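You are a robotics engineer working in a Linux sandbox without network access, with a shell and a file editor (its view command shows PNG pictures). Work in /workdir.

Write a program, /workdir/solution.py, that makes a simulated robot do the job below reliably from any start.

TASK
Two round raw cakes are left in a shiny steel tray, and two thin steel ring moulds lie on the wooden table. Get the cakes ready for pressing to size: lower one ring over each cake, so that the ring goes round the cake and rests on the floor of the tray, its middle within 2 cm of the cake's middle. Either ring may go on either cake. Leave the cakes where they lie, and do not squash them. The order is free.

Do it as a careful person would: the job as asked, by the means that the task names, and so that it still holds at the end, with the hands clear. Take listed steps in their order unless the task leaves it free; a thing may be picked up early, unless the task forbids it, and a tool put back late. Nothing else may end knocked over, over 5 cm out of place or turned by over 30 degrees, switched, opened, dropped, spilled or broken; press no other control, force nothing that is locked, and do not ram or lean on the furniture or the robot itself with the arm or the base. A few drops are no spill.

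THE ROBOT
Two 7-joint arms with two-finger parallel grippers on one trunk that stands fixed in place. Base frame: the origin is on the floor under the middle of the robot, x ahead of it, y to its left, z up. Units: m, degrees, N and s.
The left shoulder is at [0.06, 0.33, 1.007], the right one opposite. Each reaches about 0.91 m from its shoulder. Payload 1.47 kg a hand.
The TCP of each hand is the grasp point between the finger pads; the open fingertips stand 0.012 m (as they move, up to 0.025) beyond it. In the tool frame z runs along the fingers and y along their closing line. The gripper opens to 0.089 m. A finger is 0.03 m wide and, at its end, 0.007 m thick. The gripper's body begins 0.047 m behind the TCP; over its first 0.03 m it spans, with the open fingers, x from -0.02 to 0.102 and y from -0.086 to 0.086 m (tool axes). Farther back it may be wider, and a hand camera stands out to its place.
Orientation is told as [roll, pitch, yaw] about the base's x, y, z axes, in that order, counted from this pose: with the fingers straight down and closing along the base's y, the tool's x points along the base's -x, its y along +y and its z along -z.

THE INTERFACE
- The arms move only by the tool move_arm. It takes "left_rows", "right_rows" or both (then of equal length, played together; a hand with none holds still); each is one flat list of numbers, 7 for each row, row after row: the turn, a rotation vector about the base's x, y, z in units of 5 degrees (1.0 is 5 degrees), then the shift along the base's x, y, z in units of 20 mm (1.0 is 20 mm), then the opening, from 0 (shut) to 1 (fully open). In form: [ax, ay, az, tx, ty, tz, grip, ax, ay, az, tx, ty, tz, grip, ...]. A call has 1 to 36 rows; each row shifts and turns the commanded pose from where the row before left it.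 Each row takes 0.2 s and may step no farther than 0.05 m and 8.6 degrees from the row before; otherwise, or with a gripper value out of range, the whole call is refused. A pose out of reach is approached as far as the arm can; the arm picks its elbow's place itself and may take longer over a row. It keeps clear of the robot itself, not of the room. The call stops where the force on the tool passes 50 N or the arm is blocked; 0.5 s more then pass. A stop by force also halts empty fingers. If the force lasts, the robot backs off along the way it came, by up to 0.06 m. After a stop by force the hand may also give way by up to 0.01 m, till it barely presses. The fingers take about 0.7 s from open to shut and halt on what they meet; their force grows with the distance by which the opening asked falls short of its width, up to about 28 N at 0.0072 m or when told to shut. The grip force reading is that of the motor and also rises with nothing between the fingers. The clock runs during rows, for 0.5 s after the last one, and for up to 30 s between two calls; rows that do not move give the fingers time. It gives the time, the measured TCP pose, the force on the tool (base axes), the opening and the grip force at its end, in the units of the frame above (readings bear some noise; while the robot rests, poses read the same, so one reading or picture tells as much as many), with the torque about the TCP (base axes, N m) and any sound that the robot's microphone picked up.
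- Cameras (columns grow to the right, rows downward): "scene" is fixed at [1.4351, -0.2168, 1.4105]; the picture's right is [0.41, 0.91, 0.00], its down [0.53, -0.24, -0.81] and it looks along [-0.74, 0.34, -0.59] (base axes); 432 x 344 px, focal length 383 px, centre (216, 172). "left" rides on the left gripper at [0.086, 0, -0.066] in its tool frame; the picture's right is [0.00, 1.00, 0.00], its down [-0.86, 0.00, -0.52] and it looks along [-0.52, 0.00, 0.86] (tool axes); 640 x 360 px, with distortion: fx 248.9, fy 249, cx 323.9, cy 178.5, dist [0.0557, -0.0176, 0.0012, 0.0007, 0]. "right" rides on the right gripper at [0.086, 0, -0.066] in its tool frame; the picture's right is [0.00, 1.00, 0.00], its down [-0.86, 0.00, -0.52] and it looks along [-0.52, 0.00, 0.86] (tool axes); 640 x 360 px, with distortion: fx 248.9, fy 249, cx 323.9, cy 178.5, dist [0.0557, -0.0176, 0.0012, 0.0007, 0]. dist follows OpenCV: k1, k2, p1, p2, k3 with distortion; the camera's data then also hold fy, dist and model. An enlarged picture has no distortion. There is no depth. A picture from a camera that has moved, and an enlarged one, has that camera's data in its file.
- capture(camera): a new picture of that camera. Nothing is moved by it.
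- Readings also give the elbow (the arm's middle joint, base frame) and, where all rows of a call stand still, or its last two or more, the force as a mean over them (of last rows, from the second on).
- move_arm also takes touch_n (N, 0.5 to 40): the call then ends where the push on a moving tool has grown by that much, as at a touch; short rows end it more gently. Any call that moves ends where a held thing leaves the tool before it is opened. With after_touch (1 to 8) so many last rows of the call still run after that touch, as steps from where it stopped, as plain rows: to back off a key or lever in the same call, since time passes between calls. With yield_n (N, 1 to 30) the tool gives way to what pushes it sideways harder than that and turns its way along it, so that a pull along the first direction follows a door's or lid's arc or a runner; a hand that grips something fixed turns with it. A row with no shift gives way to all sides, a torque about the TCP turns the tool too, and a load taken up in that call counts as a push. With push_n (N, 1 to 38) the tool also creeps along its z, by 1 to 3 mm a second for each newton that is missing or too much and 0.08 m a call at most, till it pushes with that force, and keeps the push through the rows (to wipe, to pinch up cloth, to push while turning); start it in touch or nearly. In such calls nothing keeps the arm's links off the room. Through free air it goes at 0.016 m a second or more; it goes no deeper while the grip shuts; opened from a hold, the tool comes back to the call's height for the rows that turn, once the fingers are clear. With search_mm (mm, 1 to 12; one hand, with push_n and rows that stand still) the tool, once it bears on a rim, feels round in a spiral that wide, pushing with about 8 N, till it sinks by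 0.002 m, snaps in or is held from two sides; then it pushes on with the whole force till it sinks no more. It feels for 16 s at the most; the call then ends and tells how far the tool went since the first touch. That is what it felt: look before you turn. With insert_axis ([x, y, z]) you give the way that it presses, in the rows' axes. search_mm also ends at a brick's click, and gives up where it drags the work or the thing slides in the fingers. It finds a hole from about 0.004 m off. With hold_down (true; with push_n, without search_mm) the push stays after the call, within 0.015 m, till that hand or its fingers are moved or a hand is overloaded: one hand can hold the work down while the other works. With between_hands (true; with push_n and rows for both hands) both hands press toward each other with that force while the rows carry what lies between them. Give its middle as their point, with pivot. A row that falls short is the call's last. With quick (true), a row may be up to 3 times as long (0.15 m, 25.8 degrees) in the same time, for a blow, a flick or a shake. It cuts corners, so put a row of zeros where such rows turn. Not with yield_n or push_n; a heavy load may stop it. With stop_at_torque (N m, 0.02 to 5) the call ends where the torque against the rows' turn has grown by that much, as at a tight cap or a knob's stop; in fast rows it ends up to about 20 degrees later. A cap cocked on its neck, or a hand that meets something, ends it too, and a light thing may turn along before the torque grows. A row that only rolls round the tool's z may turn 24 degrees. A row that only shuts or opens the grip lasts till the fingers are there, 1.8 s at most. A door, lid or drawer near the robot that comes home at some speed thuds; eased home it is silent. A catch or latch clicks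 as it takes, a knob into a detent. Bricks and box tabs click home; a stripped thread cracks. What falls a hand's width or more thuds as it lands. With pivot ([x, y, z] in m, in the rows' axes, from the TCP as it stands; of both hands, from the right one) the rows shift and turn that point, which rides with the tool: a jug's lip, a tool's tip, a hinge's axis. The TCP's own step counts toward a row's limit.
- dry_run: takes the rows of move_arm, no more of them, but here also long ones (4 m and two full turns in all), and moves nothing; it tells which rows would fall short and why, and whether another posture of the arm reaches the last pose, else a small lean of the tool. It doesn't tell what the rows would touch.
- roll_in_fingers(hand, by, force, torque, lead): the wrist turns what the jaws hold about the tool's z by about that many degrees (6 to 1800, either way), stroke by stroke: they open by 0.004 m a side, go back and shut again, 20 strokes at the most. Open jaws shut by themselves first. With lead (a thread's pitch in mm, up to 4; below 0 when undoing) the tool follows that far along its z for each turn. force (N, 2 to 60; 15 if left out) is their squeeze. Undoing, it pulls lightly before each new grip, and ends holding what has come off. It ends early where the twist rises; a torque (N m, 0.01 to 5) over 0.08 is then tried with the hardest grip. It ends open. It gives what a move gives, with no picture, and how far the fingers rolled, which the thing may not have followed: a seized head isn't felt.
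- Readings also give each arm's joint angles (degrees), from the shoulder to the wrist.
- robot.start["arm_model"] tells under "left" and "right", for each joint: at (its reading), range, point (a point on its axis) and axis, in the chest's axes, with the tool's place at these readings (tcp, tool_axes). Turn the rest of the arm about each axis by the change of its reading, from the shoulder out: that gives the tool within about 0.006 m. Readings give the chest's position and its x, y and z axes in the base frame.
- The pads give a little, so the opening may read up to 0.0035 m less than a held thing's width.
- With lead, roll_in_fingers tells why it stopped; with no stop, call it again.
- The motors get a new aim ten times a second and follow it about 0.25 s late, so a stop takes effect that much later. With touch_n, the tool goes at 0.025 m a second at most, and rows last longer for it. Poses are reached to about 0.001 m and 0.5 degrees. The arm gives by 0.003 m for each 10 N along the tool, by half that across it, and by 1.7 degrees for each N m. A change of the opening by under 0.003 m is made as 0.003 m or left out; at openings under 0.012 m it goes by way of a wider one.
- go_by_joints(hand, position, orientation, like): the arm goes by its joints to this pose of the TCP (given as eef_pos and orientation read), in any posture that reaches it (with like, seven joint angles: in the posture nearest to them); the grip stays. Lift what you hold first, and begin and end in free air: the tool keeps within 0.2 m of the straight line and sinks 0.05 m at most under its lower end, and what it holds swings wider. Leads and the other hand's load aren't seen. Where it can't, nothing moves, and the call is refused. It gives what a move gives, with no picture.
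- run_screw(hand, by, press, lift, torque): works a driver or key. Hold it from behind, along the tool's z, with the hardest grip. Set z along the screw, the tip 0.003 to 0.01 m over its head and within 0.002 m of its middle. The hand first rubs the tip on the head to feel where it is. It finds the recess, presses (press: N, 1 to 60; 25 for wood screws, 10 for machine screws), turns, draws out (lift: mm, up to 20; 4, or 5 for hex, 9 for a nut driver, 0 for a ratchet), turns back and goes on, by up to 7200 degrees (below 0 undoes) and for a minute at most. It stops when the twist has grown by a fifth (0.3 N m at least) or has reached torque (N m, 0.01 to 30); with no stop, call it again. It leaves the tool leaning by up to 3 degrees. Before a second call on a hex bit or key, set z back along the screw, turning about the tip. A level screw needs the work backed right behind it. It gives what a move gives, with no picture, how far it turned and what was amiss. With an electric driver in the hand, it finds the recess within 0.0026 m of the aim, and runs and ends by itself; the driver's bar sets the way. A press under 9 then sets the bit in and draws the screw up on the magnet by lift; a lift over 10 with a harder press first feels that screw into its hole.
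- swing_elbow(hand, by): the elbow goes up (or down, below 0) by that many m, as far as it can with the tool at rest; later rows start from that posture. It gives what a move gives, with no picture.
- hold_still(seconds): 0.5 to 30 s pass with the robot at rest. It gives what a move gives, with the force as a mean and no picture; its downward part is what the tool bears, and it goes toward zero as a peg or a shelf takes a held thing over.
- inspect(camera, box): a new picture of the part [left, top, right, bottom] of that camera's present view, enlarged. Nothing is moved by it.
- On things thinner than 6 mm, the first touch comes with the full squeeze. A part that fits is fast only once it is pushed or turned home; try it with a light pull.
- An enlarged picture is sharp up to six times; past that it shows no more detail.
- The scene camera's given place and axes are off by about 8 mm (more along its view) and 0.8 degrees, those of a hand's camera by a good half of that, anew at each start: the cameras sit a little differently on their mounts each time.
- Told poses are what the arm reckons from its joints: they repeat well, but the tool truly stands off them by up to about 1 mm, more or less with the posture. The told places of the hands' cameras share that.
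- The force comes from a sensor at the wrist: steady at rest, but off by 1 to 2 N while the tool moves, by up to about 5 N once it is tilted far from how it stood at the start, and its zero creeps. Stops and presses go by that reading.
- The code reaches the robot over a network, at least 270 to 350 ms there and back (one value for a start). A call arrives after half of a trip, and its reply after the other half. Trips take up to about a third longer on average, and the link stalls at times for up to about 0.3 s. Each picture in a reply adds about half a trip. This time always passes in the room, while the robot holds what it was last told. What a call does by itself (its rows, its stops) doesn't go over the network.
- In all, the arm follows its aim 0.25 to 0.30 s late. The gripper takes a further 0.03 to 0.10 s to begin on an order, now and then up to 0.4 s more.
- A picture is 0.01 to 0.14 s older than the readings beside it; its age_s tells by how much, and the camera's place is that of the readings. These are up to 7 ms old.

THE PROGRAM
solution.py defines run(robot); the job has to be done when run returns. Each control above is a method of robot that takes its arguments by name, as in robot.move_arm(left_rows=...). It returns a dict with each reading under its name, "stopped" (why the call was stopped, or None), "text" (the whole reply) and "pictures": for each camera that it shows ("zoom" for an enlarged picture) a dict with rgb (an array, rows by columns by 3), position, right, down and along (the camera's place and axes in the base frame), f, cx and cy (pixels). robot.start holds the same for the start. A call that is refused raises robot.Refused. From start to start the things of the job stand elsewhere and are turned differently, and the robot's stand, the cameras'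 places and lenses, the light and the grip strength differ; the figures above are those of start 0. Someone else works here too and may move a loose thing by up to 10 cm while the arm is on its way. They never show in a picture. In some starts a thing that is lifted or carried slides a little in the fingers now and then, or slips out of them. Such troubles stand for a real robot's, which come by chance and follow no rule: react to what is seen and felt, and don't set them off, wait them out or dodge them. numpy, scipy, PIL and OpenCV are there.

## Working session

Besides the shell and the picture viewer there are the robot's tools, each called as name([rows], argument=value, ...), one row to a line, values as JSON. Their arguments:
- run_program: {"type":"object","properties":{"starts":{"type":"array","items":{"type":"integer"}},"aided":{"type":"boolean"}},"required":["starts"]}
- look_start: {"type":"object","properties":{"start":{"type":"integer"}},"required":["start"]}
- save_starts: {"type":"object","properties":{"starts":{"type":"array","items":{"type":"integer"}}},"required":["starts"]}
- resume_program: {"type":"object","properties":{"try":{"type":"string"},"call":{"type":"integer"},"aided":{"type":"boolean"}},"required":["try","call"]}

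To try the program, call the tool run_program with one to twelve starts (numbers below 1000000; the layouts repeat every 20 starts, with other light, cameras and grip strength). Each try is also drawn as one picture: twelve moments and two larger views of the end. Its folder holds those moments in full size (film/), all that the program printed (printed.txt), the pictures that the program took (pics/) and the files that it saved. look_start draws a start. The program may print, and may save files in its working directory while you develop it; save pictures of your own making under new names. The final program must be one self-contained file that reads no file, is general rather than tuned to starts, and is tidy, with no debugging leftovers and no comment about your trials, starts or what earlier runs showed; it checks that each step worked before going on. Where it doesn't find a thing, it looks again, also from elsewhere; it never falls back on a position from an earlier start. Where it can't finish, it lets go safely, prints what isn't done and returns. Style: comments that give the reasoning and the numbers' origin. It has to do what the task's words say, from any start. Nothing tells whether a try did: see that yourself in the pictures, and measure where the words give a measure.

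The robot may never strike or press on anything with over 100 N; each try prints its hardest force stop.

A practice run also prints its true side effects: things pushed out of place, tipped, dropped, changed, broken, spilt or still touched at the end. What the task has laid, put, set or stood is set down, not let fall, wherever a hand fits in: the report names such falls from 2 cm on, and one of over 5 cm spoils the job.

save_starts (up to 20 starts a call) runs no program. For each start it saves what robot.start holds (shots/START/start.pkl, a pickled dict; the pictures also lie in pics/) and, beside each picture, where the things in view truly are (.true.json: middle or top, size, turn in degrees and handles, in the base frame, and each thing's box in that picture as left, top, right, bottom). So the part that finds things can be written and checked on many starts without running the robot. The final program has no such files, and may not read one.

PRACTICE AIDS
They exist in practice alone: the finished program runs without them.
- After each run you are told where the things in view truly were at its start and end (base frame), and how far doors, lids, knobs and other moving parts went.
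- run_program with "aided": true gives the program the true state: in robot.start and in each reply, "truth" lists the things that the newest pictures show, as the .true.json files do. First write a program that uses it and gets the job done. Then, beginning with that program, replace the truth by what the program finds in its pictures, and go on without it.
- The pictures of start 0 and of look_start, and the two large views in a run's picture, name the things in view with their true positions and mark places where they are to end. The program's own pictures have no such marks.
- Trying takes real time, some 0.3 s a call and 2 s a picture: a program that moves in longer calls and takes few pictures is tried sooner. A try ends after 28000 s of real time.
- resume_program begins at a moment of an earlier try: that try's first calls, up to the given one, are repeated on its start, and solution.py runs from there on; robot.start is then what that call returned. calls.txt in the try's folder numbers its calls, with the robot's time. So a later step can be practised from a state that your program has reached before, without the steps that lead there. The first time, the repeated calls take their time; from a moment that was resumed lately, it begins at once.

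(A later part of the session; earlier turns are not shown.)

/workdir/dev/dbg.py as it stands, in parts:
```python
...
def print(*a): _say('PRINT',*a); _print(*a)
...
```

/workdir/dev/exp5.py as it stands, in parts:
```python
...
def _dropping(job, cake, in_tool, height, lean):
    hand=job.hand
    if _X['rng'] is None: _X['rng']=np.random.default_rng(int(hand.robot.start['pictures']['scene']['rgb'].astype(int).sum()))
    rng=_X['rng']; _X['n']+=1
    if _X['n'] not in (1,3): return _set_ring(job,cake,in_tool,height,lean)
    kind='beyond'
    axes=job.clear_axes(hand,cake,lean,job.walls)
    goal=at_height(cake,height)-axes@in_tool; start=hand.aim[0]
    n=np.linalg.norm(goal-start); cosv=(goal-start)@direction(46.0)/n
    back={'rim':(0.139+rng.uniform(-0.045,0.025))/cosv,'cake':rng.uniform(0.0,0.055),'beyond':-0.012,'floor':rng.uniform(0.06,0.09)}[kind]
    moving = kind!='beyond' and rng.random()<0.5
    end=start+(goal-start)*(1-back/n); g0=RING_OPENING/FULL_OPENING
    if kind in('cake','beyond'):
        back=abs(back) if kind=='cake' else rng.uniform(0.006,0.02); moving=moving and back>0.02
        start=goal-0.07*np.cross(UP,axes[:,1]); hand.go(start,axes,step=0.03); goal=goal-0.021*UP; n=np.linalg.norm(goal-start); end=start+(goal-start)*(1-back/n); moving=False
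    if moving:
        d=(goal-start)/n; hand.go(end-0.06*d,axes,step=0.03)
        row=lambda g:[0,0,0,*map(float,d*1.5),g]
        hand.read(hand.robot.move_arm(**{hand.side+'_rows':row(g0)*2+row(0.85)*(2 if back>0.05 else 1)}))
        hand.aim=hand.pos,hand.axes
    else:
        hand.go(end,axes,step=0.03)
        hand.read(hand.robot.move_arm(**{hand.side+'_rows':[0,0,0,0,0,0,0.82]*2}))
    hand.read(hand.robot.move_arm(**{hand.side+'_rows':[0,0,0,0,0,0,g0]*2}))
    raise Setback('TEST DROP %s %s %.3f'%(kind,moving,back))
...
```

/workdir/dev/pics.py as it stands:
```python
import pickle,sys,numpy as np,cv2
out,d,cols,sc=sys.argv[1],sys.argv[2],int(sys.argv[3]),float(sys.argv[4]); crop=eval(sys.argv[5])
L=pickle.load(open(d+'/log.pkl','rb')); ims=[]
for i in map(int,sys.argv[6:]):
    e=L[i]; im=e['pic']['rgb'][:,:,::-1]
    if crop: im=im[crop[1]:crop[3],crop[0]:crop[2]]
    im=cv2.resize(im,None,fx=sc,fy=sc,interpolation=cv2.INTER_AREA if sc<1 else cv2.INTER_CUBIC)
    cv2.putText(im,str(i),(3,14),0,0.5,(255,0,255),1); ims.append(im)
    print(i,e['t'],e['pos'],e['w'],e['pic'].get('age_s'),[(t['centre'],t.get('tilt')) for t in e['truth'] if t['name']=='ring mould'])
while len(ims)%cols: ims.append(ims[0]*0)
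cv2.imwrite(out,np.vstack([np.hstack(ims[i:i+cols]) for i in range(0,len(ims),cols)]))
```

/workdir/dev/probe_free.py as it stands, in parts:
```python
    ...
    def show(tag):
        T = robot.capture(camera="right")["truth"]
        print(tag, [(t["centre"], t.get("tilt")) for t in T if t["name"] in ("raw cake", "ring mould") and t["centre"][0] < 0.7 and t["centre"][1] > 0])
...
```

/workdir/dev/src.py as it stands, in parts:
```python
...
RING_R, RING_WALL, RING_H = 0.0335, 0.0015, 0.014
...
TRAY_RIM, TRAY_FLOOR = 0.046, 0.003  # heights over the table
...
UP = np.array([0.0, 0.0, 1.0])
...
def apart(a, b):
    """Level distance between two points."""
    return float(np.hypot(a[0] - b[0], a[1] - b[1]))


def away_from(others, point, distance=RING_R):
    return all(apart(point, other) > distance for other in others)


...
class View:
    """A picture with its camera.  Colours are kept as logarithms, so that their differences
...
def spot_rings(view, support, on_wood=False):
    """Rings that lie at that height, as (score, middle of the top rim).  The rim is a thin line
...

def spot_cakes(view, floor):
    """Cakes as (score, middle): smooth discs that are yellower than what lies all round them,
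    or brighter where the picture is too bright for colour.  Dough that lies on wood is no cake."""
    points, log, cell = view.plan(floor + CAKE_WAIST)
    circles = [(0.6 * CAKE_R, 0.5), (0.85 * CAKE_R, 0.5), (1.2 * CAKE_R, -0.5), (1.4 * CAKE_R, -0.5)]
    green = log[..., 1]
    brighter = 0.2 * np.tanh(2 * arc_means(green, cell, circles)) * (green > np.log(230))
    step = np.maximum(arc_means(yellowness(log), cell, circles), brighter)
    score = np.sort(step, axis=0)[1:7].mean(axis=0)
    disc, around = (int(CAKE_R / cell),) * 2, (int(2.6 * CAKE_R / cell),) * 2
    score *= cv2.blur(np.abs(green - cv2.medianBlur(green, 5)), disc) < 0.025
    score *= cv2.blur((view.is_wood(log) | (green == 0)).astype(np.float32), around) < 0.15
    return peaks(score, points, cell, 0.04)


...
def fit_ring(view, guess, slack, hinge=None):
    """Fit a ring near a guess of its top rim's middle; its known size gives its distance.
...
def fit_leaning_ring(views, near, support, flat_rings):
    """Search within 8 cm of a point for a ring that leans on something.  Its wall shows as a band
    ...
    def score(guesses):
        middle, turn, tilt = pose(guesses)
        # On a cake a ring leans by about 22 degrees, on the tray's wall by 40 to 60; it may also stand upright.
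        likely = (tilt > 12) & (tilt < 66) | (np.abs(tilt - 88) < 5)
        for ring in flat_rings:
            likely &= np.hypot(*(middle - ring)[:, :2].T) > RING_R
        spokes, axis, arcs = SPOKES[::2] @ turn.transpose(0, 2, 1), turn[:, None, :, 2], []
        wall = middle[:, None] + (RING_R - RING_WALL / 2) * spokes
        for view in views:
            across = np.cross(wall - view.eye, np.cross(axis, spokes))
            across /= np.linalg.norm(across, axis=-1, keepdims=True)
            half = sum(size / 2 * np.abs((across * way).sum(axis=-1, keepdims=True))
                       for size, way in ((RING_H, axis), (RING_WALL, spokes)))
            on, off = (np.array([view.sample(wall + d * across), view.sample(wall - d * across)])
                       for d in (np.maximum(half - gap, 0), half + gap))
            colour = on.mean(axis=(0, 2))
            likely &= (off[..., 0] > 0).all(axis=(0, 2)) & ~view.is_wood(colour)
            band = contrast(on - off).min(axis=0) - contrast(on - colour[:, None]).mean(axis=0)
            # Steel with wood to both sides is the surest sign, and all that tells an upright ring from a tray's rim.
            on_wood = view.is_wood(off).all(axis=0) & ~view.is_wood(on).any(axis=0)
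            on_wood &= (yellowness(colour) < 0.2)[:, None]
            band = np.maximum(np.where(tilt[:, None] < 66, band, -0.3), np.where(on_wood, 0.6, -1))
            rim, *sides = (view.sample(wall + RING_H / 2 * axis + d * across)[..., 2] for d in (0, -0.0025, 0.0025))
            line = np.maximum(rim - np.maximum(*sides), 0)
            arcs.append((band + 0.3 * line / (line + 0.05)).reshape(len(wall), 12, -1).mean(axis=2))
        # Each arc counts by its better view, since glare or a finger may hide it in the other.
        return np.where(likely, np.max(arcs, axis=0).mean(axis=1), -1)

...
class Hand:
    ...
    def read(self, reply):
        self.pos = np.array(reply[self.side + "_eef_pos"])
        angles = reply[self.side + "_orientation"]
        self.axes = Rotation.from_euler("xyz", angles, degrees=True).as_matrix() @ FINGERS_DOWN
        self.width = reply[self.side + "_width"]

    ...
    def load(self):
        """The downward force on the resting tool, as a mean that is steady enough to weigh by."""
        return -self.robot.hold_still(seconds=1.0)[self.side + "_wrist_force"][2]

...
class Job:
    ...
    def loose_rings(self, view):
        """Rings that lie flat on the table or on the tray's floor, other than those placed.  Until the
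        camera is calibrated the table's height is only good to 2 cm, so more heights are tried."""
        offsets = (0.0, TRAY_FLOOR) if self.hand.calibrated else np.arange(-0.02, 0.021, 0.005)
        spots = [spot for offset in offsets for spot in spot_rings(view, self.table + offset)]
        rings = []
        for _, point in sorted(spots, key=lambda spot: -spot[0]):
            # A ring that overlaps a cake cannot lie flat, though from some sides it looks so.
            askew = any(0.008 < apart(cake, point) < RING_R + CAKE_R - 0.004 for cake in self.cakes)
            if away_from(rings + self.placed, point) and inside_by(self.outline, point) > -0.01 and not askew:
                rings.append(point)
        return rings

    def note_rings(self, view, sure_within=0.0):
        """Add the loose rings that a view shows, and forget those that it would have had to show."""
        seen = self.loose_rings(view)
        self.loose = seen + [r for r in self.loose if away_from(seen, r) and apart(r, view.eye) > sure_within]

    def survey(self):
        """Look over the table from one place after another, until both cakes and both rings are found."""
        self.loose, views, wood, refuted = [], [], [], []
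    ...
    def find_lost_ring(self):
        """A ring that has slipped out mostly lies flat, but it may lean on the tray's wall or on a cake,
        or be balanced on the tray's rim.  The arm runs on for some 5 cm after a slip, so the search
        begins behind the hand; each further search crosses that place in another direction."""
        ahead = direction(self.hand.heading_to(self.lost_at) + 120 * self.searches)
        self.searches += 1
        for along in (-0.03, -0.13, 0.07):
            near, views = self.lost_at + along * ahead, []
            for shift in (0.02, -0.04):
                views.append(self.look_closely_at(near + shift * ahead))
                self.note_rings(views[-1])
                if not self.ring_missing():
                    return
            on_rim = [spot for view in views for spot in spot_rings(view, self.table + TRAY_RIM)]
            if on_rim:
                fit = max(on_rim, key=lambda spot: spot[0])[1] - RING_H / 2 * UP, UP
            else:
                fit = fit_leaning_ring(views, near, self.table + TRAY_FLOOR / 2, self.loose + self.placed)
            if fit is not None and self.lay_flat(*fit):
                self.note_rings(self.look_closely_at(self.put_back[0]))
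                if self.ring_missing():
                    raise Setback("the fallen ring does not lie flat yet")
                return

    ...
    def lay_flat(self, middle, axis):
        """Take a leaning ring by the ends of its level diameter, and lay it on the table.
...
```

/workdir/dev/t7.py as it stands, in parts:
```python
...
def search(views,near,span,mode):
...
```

```bash
cd /workdir && grep -n "PRINT\|measure_held\|leaning\|grip_ring (" runs/044_start20/log.txt | sed -E 's/array//g; s/np.float64//g; s/ +/ /g' | cut -c1-135 | sed -n 3,48p
```

```text
69: measure_held (([ 1.3, -0.5, -10.5]), 0.0, (([ 1.2, -0.6, 0.9]), 0))
74:PRINT Setback: TEST DROP beyond False 0.007.
94: grip_ring (([0.1, 4.9, 4.8]), (0.7601))
98: measure_held (([ 0.8, -0.6, -11.5]), 0.0, (([ 0.5, -1.3, 0.4]), 0))
102: measure_held (([ 1.4, -0.7, -11.5]), -0.4, (([ 0.8, -0.2, -0.3]), 0))
106: measure_held (([ 1.3, -0.9, -11.5]), 0.0, (([ 0.1, -1.2, 0.2]), 0))
110: measure_held (([ 1.1, -0.7, -11.2]), 0.0, (([-0.1, -0.5, 0.5]), 0))
114: measure_held (([ 1.1, -0.8, -11. ]), 0.0, (([ 0.1, -1.2, 0.4]), 0))
118: measure_held (([ 1. , -0.5, -11.9]), 0.0, (([ 0.2, -0.6, -0.4]), 0))
122: measure_held (([ 1.3, -0.6, -11.3]), 0.0, (([ 0.6, -0.5, 0.8]), 0))
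126: measure_held (([ 1.1, -0.2, -11.3]), -0.4, (([ 0.4, -1. , 0.4]), 0))
127:PRINT Setback: the ring would not go down round the cake.
141: leaning None [([0.587, -0.047, 0.767], 0), ([0.764, 0.06, 0.776], 10)]
146: leaning None [([0.587, -0.047, 0.767], 0), ([0.764, 0.06, 0.776], 10)]
151: leaning None [([0.587, -0.047, 0.767], 0), ([0.764, 0.06, 0.776], 10)]
167:PRINT Setback: the ring is no longer where it lay.
183:PRINT Setback: the ring is no longer where it lay.
202: grip_ring (([0.1, 4.9, 4.8]), (0.7602))
206: measure_held (([ 0.9, -0.6, -11.4]), 0.4, (([-0.1, -0.9, -0.1]), 0))
211:PRINT Setback: TEST DROP beyond False 0.010.
222: leaning None [([0.765, 0.057, 0.785], 0), ([0.766, 0.06, 0.77], 0)]
227: leaning None [([0.765, 0.057, 0.785], 0), ([0.766, 0.06, 0.77], 0)]
232: leaning None [([0.765, 0.057, 0.785], 0), ([0.766, 0.06, 0.77], 0)]
248:PRINT Setback: the ring has been moved.
257: leaning None [([0.765, 0.057, 0.785], 0), ([0.766, 0.06, 0.77], 0)]
262: leaning (([ 0.9514, -0.0573, 0.7947]), 63, -38) [([0.765, 0.057, 0.785], 0), ([0.766, 0.06, 0.77], 0)]
267: leaning None [([0.765, 0.057, 0.785], 0), ([0.766, 0.06, 0.77], 0)]
283:PRINT Setback: the ring has been moved.
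292: leaning (([0.7663, 0.059 , 0.7768]), 14, -128) [([0.765, 0.057, 0.785], 0), ([0.766, 0.06, 0.77], 0)]
306:PRINT Setback: the fallen ring does not lie flat yet.
315: leaning None [([0.574, -0.06, 0.777], 18), ([0.594, -0.043, 0.767], 0)]
320: leaning None [([0.574, -0.06, 0.777], 18), ([0.594, -0.043, 0.767], 0)]
325: leaning None [([0.574, -0.06, 0.777], 18), ([0.594, -0.043, 0.767], 0)]
352: grip_ring (([0.2, 4.9, 4.7]), (0.7604))
356: measure_held (([ 0.9, -0.7, -11.8]), -0.0, (([ 0.4, -0.9, 0.2]), 0))
360: measure_held (([ 0.5, -0.7, -11.5]), 0.0, (([ 0.5, -1.3, -0.2]), 0))
364: measure_held (([ 1.2, -1. , -11.8]), 0.0, (([ 0.4, -0.5, 0.7]), 0))
367: measure_held (([ 0.7, -0.6, -11.4]), -0.8, (([ 0.4, -1.1, -0.1]), 0))
374:PRINT Not done: 1 of the 2 cakes are still without a ring.
```

```bash
cd /workdir && nproc && sed 's/likely = (tilt > 12)/likely = (tilt > 6)/' dev/src.py > dev/src_t6.py && cat > dev/leancheck.py <<'E'
import sys,glob,re,pickle,numpy as np
sys.path.insert(0,'dev'); import src_t6 as S
from multiprocessing import Pool
jobs=[]
for d in sorted(glob.glob('runs/044_*')+glob.glob('runs/041_*')+glob.glob('runs/037_*')):
    pics=[]; mount=np.zeros(3); seen=0
    for l in open(d+'/log.txt'):
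        s=l.strip()
        if s.startswith('pic '): pics.append(int(s.split()[1]))
        if s.startswith('grip_ring'): mount=np.array([float(x) for x in re.search(r'\[([^\]]*)\]',s).group(1).split(',')])/1000
        if s.startswith('leaning') and seen<5: jobs.append((d,pics[-2:],mount,s.split('[(')[0][8:60])); seen+=1
def one(j):
    d,ix,mount,old=j; L=pickle.load(open(d+'/log.pkl','rb')); V=[]
    l=S.View(L[0]['pic'],np.zeros(3),np.zeros(3)).log; cast=np.median(l-l[...,1:2],axis=(0,1))
    for i in ix:
        e=L[i]; ax=S.Rotation.from_euler('xyz',e['ori'],degrees=True).as_matrix()@S.FINGERS_DOWN
        V.append(S.View(e['pic'],ax@mount,cast))
    T=[t for t in L[ix[1]]['truth'] if t['name']=='ring mould']
    flat=[np.array(t['centre']) for t in T if t['tilt'] in (0,180) and t['centre'][2]<0.772]
    near=V[0].eye+(V[1].eye-V[0].eye)/3
    r=S.fit_leaning_ring(V,near,0.7615,flat)
    new=None if r is None else (r[0].round(3).tolist(),round(np.degrees(np.arccos(r[1][2]))))
    return '%s old %s new %s true %s'%(d[5:],'None' if 'None' in old else 'hit',new,[(t['centre'],t['tilt']) for t in T if not (t['tilt']==0 and t['centre'][2]<0.772)])
with Pool(4) as p: print('\n'.join(p.map(one,jobs)))
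E
timeout 560 python dev/leancheck.py
```

```text
2
037_start20 old hit new ([0.762, 0.061, 0.778], 17) true [([0.76, 0.06, 0.78], 18)]
037_start36 old hit new ([0.757, -0.019, 0.781], 22) true [([0.756, -0.02, 0.782], 21)]
037_start36 old hit new ([0.668, -0.141, 0.795], 91) true [([0.667, -0.14, 0.794], 90)]
037_start37 old hit new ([0.621, 0.051, 0.781], 24) true [([0.623, 0.049, 0.783], 23)]
037_start37 old hit new ([0.574, -0.043, 0.793], 55) true [([0.575, -0.045, 0.795], 55)]
041_start20 old hit new ([0.658, 0.155, 0.782], 25) true [([0.658, 0.155, 0.783], 23)]
041_start37 old hit new ([0.621, 0.052, 0.782], 25) true [([0.622, 0.05, 0.783], 23)]
041_start37 old hit new ([0.625, -0.091, 0.792], 50) true [([0.626, -0.093, 0.794], 53)]
041_start37 old None new None true []
041_start37 old None new None true []
041_start37 old None new None true []
041_start39 old None new None true [([0.598, 0.007, 0.778], 167)]
041_start39 old None new None true [([0.598, 0.007, 0.778], 167)]
041_start39 old hit new ([0.598, 0.007, 0.778], 18) true [([0.598, 0.007, 0.778], 167)]
044_start20 old None new None true [([0.764, 0.06, 0.776], 10)]
044_start20 old None new None true [([0.764, 0.06, 0.776], 10)]
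044_start20 old None new None true [([0.764, 0.06, 0.776], 10)]
044_start20 old None new None true [([0.765, 0.057, 0.785], 0)]
044_start20 old None new None true [([0.765, 0.057, 0.785], 0)]
044_start36 old hit new ([0.753, -0.021, 0.781], 22) true [([0.753, -0.021, 0.782], 22)]
044_start36 old hit new ([0.755, -0.022, 0.78], 22) true [([0.755, -0.022, 0.782], 22)]
044_start36 old hit new ([0.654, 0.071, 0.781], 24) true [([0.653, 0.071, 0.784], 25)]
044_start37 old hit new ([0.614, 0.047, 0.783], 28) true [([0.615, 0.044, 0.784], 25)]
044_start37 old hit new ([0.715, -0.045, 0.781], 22) true [([0.715, -0.047, 0.782], 22)]
```

```bash
cd /workdir && sed -n 74,152p runs/044_start20/log.txt | grep "pic \|track_cake" | sed -E 's/array//g; s/ +/ /g' | cut -c1-90 | tr '\n' ';' | sed 's/look<look_from_over//g; s/look<//g' | cut -c1-1500; echo; cat > dev/flat10.py <<'E'
import sys,pickle,numpy as np
sys.path.insert(0,'dev'); import src as S
L=pickle.load(open('runs/044_start20/log.pkl','rb')); mount=np.array([0.1,4.9,4.8])/1000
for i in map(int,sys.argv[1:]):
    e=L[i]; ax=S.Rotation.from_euler('xyz',e['ori'],degrees=True).as_matrix()@S.FINGERS_DOWN
    v=S.View(e['pic'],ax@mount,np.zeros(3))
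    print(i,e['pos'],[(o,[(round(float(s),2),p[:2].round(3).tolist()) for s,p in S.spot_rings(v,0.76+o) if p[0]>0.72]) for o in (0,0.003,0.009)], 'fit',S.fit_ring(v,np.array([0.771,0.059,0.777]),(0.009,0.009,0.012)))
E
```

```text
 pic 22 measure_cast; pic 23 ; pic 24 measure_ring; pic 25 measure_ring; pic 26 measure_ring; pic 27 lift_ring; pic 28 set_ring; track_cake (([0.7725, 0.0608, 0.7761]), (([1.5, 1.8, 1.1]), None)); pic 29 set_ring; track_cake (([0.7689, 0.0602, 0.7761]), (([-2.1, 1.2, 1.1]), None)); pic 30 set_ring; track_cake (([0.7712, 0.0606, 0.7761]), (([0.2, 1.6, 1.1]), None)); pic 31 set_ring; track_cake (([0.7688, 0.0599, 0.7761]), (([-2.2, 0.9, 1.1]), None)); pic 32 set_ring; track_cake (([0.7714, 0.0607, 0.7761]), (([0.4, 1.7, 1.1]), None)); pic 33 set_ring; track_cake (([0.7689, 0.0608, 0.7761]), (([-2.1, 1.8, 1.1]), None)); pic 34 set_ring; track_cake (([0.771 , 0.0606, 0.7761]), (([0. , 1.6, 1.1]), None)); pic 35 measure_cast; pic 36 ; pic 37 ; pic 38 ; pic 39 ; pic 40 ; pic 41 ;
```

```bash
cd /workdir && python dev/flat10.py 20 21 36 37 38 39 41 | cut -c1-260; sed -n 69,80p runs/044_start20/log.txt | grep -c pic; python dev/pics.py dev/o.png runs/044_start20 3 2.0 "(220,90,420,250)" 36 29 30 > /dev/null
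```

```text
20 [ 0.5954 -0.1241  0.7786] [(0, []), (0.003, []), (0.009, [])] fit None
21 [ 0.5939 -0.1281  0.8434] [(0, []), (0.003, []), (0.009, [])] fit None
36 [ 0.5417 -0.0708  0.879 ] [(0, []), (0.003, []), (0.009, [])] fit None
37 [ 0.489  -0.0987  0.8803] [(0, []), (0.003, []), (0.009, [])] fit None
38 [ 0.454  -0.1179  0.8796] [(0, []), (0.003, []), (0.009, [])] fit None
39 [ 0.4012 -0.1467  0.8788] [(0, []), (0.003, []), (0.009, [])] fit None
41 [ 0.5768 -0.0522  0.8799] [(0, []), (0.003, []), (0.009, [])] fit None
1
```

View /workdir/dev/o.png

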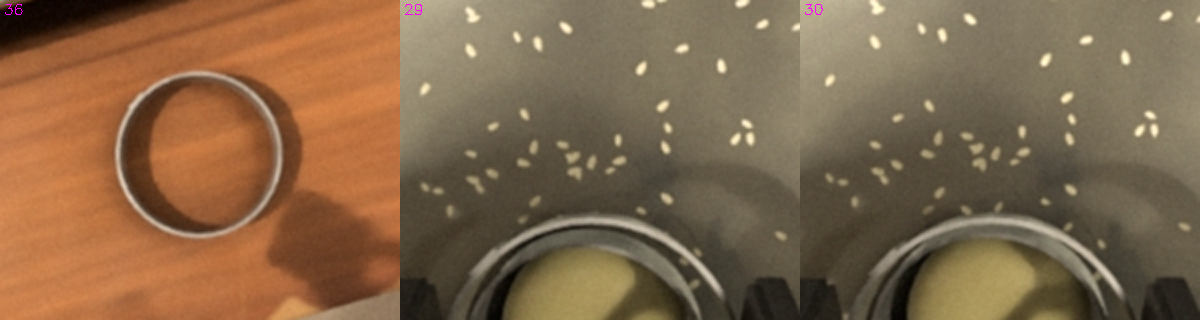

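```bash
cd /workdir && python - <<'E'
s=open('/workdir/dev/src.py').read()
def rep(a,b):
    global s
    assert s.count(a)==1,(a,s.count(a)); s=s.replace(a,b)
rep('''        """Add the loose rings that a view shows, and forget those that it would have had to show."""
        seen = self.loose_rings(view)
        self.loose = seen + [r for r in self.loose if away_from(seen, r) and apart(r, view.eye) > sure_within]
''','''        """Add the loose rings that a view shows, and forget those that it would have had to show.
        There are only two, so one that turns up in a new place also displaces an old note."""
        seen = self.loose_rings(view)
        remembered = [ring for ring in self.loose if away_from(seen, ring) and apart(ring, view.eye) > sure_within]
        self.loose = (seen + remembered)[:2 - len(self.placed)]
''')
rep('''            # A ring that overlaps a cake cannot lie flat, though from some sides it looks so.
            askew = any(0.008 < apart''','''            # A ring that is off a cake's middle by more than its play cannot lie flat, though it may look so.
            askew = any(0.006 < apart''')
rep('''            on_rim = [spot for view in views for spot in spot_rings(view, self.table + TRAY_RIM)]
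            if on_rim:
                fit = max(on_rim, key=lambda spot: spot[0])[1] - RING_H / 2 * UP, UP
            else:
                fit = fit_leaning_ring(views, near, self.table + TRAY_FLOOR / 2, self.loose + self.placed)
            if fit is not None and self.lay_flat(*fit):
''','''            known = self.loose + self.placed
            fit = (spot_level_ring(views, self.table + TRAY_RIM, known)
                   or fit_leaning_ring(views, near, self.table + TRAY_FLOOR / 2, known)
                   or spot_level_ring(views, self.floor + 0.003, known))  # only just caught on a cake's shoulder
            if fit is not None and self.lay_flat(*fit):
''')
rep('''def spot_cakes(view, floor):''','''def spot_level_ring(views, support, known):
    """Middle and axis of a ring, other than the known ones, that lies about level at that height; or None."""
    spots = [spot for view in views for spot in spot_rings(view, support) if away_from(known, spot[1])]
    return (max(spots, key=lambda spot: spot[0])[1] - RING_H / 2 * UP, UP) if spots else None


def spot_cakes(view, floor):''')
open('/workdir/dev/src.py','w').write(s)
E
awk 'length>120' dev/src.py; rm dev/src_t6.py; sed -e "s/rng.uniform(0.006,0.02)/rng.uniform(0.004,0.009)/" dev/exp5.py > dev/exp6.py; cat dev/src.py dev/dbg.py dev/exp6.py > solution.py
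```

```text
(no output)
```

run_program(starts=[20,21,22,37], aided=true)

```text
start 20: the program ran to its end; ended at 391 s after 165 calls; force stops 0; side effects: none; picture: runs/045_start20/film.png
truly, at the start (base frame, m): ring mould middle [0.501, -0.021, 0.767], turned 77.0 degrees; tray bottom top [0.841, 0.217, 0.763], turned -44.0 degrees; ring mould middle [0.594, -0.123, 0.767], turned -51.0 degrees; raw cake middle [0.671, 0.159, 0.777]; raw cake middle [0.771, 0.059, 0.775]; dough lump middle [0.772, -0.195, 0.771]
truly, at the end (base frame, m): ring mould middle [0.671, 0.159, 0.77], turned 76.0 degrees; tray bottom top [0.841, 0.217, 0.763], turned -44.0 degrees; ring mould middle [0.772, 0.062, 0.77], turned -43.0 degrees; raw cake middle [0.671, 0.159, 0.777]; raw cake middle [0.771, 0.059, 0.775]; steel tray middle [0.841, 0.217, 0.783], turned -44.0 degrees; dough lump middle [0.772, -0.195, 0.771]
Setback: TEST DROP beyond False 0.006.
Setback: TEST DROP beyond False 0.005.
Both rings lie round their cakes, 0 and 2 mm off the middle.

start 21: the program ran to its end; ended at 336 s after 153 calls; force stops 0; side effects: none; picture: runs/045_start21/film.png
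truly, at the start (base frame, m): ring mould middle [0.466, -0.033, 0.767], turned 107.0 degrees; tray bottom top [0.876, 0.111, 0.763], turned -44.0 degrees; ring mould middle [0.597, -0.179, 0.767], turned -98.0 degrees; raw cake middle [0.707, 0.053, 0.777]; raw cake middle [0.806, -0.047, 0.775]
truly, at the end (base frame, m): ring mould middle [0.656, 0.046, 0.773], turned 130.0 degrees; tray bottom top [0.876, 0.111, 0.763], turned -44.0 degrees; ring mould middle [0.807, -0.045, 0.77], turned -92.0 degrees; raw cake middle [0.655, 0.045, 0.776]; raw cake middle [0.806, -0.047, 0.775]; steel tray middle [0.876, 0.111, 0.783], turned -44.0 degrees; dough lump middle [0.808, -0.301, 0.771]
Setback: TEST DROP beyond False 0.004.
Setback: TEST DROP beyond False 0.007.
Both rings lie round their cakes, 1 and 1 mm off the middle.

start 22: the program ran to its end; ended at 529 s after 246 calls; force stops 0; side effects: none; picture: runs/045_start22/film.png
truly, at the start (base frame, m): ring mould middle [0.525, -0.102, 0.767], turned 162.0 degrees; tray bottom top [0.841, 0.147, 0.763], turned -44.0 degrees; ring mould middle [0.64, -0.157, 0.767], turned -60.0 degrees; raw cake middle [0.671, 0.088, 0.777]; raw cake middle [0.771, -0.011, 0.775]
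truly, at the end (base frame, m): ring mould middle [0.668, 0.088, 0.77], turned 173.0 degrees; tray bottom top [0.841, 0.147, 0.763], turned -44.0 degrees; ring mould middle [0.773, -0.009, 0.77], turned -9.0 degrees; raw cake middle [0.672, 0.089, 0.777]; raw cake middle [0.771, -0.011, 0.775]; steel tray middle [0.841, 0.147, 0.783], turned -44.0 degrees; dough lump middle [0.772, -0.265, 0.771]
Setback: the ring is no longer where it lay.
Setback: TEST DROP beyond False 0.006.
Setback: the ring is not to be seen in the fingers.
Setback: the ring slipped out of the fingers.
Setback: TEST DROP beyond False 0.006.
Setback: the ring is not to be seen in the fingers.
Setback: the ring slipped out of the fingers.
Setback: the ring has shifted in the fingers.
Setback: the ring slipped out of the fingers.
Both rings lie round their cakes, 1 and 4 mm off the middle.

start 37: the program ran to its end; ended at 758 s after 286 calls; force stops 1, the hardest at 50 N; side effects: none; picture: runs/045_start37/film.png
truly, at the start (base frame, m): ring mould middle [0.403, -0.001, 0.767], turned 78.0 degrees; tray bottom top [0.805, 0.111, 0.763], turned -44.0 degrees; ring mould middle [0.502, -0.16, 0.767], turned -113.0 degrees; raw cake middle [0.636, 0.053, 0.777]; raw cake middle [0.736, -0.047, 0.775]; dough lump middle [0.737, -0.301, 0.771]
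truly, at the end (base frame, m): ring mould middle [0.641, 0.05, 0.771], turned 59.0 degrees; tray bottom top [0.806, 0.114, 0.764], turned -45.0 degrees; ring mould middle [0.735, -0.043, 0.771], turned -86.0 degrees; raw cake middle [0.641, 0.048, 0.77]; raw cake middle [0.734, -0.046, 0.776]; steel tray middle [0.806, 0.114, 0.784], turned -45.0 degrees; dough lump middle [0.737, -0.301, 0.771]
Setback: TEST DROP beyond False 0.008.
Setback: a cake clings to the fallen ring.
Setback: the ring has shifted in the fingers.
Setback: a cake is not to be seen where it lay.
Setback: the ring has been moved.
Setback: TEST DROP beyond False 0.007.
Setback: the fallen ring does not lie flat yet.
Setback: the right arm falls short of [ 0.306 -0.234  0.879].
Both rings lie round their cakes, 1 and 1 mm off the middle.
```

```bash
cd /workdir && cp dev/src.py solution.py; n=$(ls runs | tail -1 | cut -c1-3); grep "leaning " runs/${n}_*/log.txt | sed -E 's/array//g; s/ +/ /g; s/runs.//; s/.log.txt//' | cut -c1-150
```

```text
045_start20: leaning (([0.6624, 0.1568, 0.7806]), 21, -159) [([0.662, 0.157, 0.782], 20), ([0.594, -0.123, 0.767], 0)]
045_start20: leaning (([0.6643, 0.1579, 0.7796]), 20, -140) [([0.664, 0.158, 0.781], 18), ([0.772, 0.062, 0.77], 0)]
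045_start21: leaning (([0.7019, 0.0476, 0.7756]), 13, -151) [([0.702, 0.049, 0.771], 1), ([0.807, -0.045, 0.77], 0)]
045_start22: leaning (([ 0.7651, -0.0091, 0.7753]), 12, -157) [([0.668, 0.088, 0.77], 0), ([0.766, -0.01, 0.77], 0)]
045_start22: leaning (([ 0.7642, -0.0091, 0.7754]), 12, -180) [([0.668, 0.088, 0.77], 0), ([0.765, -0.01, 0.77], 0)]
045_start37: leaning (([0.6215, 0.0519, 0.7817]), 24, -165) [([0.623, 0.05, 0.783], 23), ([0.502, -0.16, 0.767], 0)]
045_start37: leaning None [([0.631, 0.05, 0.781], 18), ([0.503, -0.159, 0.767], 0)]
045_start37: leaning None [([0.631, 0.05, 0.781], 18), ([0.503, -0.159, 0.767], 0)]
045_start37: leaning None [([0.631, 0.05, 0.781], 18), ([0.503, -0.159, 0.767], 0)]
045_start37: leaning (([0.6331, 0.0488, 0.7859]), 34, -153) [([0.637, 0.049, 0.771], 0), ([0.634, 0.047, 0.785], 0)]
045_start37: leaning None [([0.636, 0.049, 0.771], 0), ([0.506, -0.157, 0.767], 0)]
045_start37: leaning None [([0.636, 0.049, 0.771], 0), ([0.506, -0.157, 0.767], 0)]
045_start37: leaning None [([0.636, 0.049, 0.771], 0), ([0.506, -0.157, 0.767], 0)]
045_start37: leaning None [([0.636, 0.049, 0.771], 0), ([0.506, -0.157, 0.767], 0)]
```

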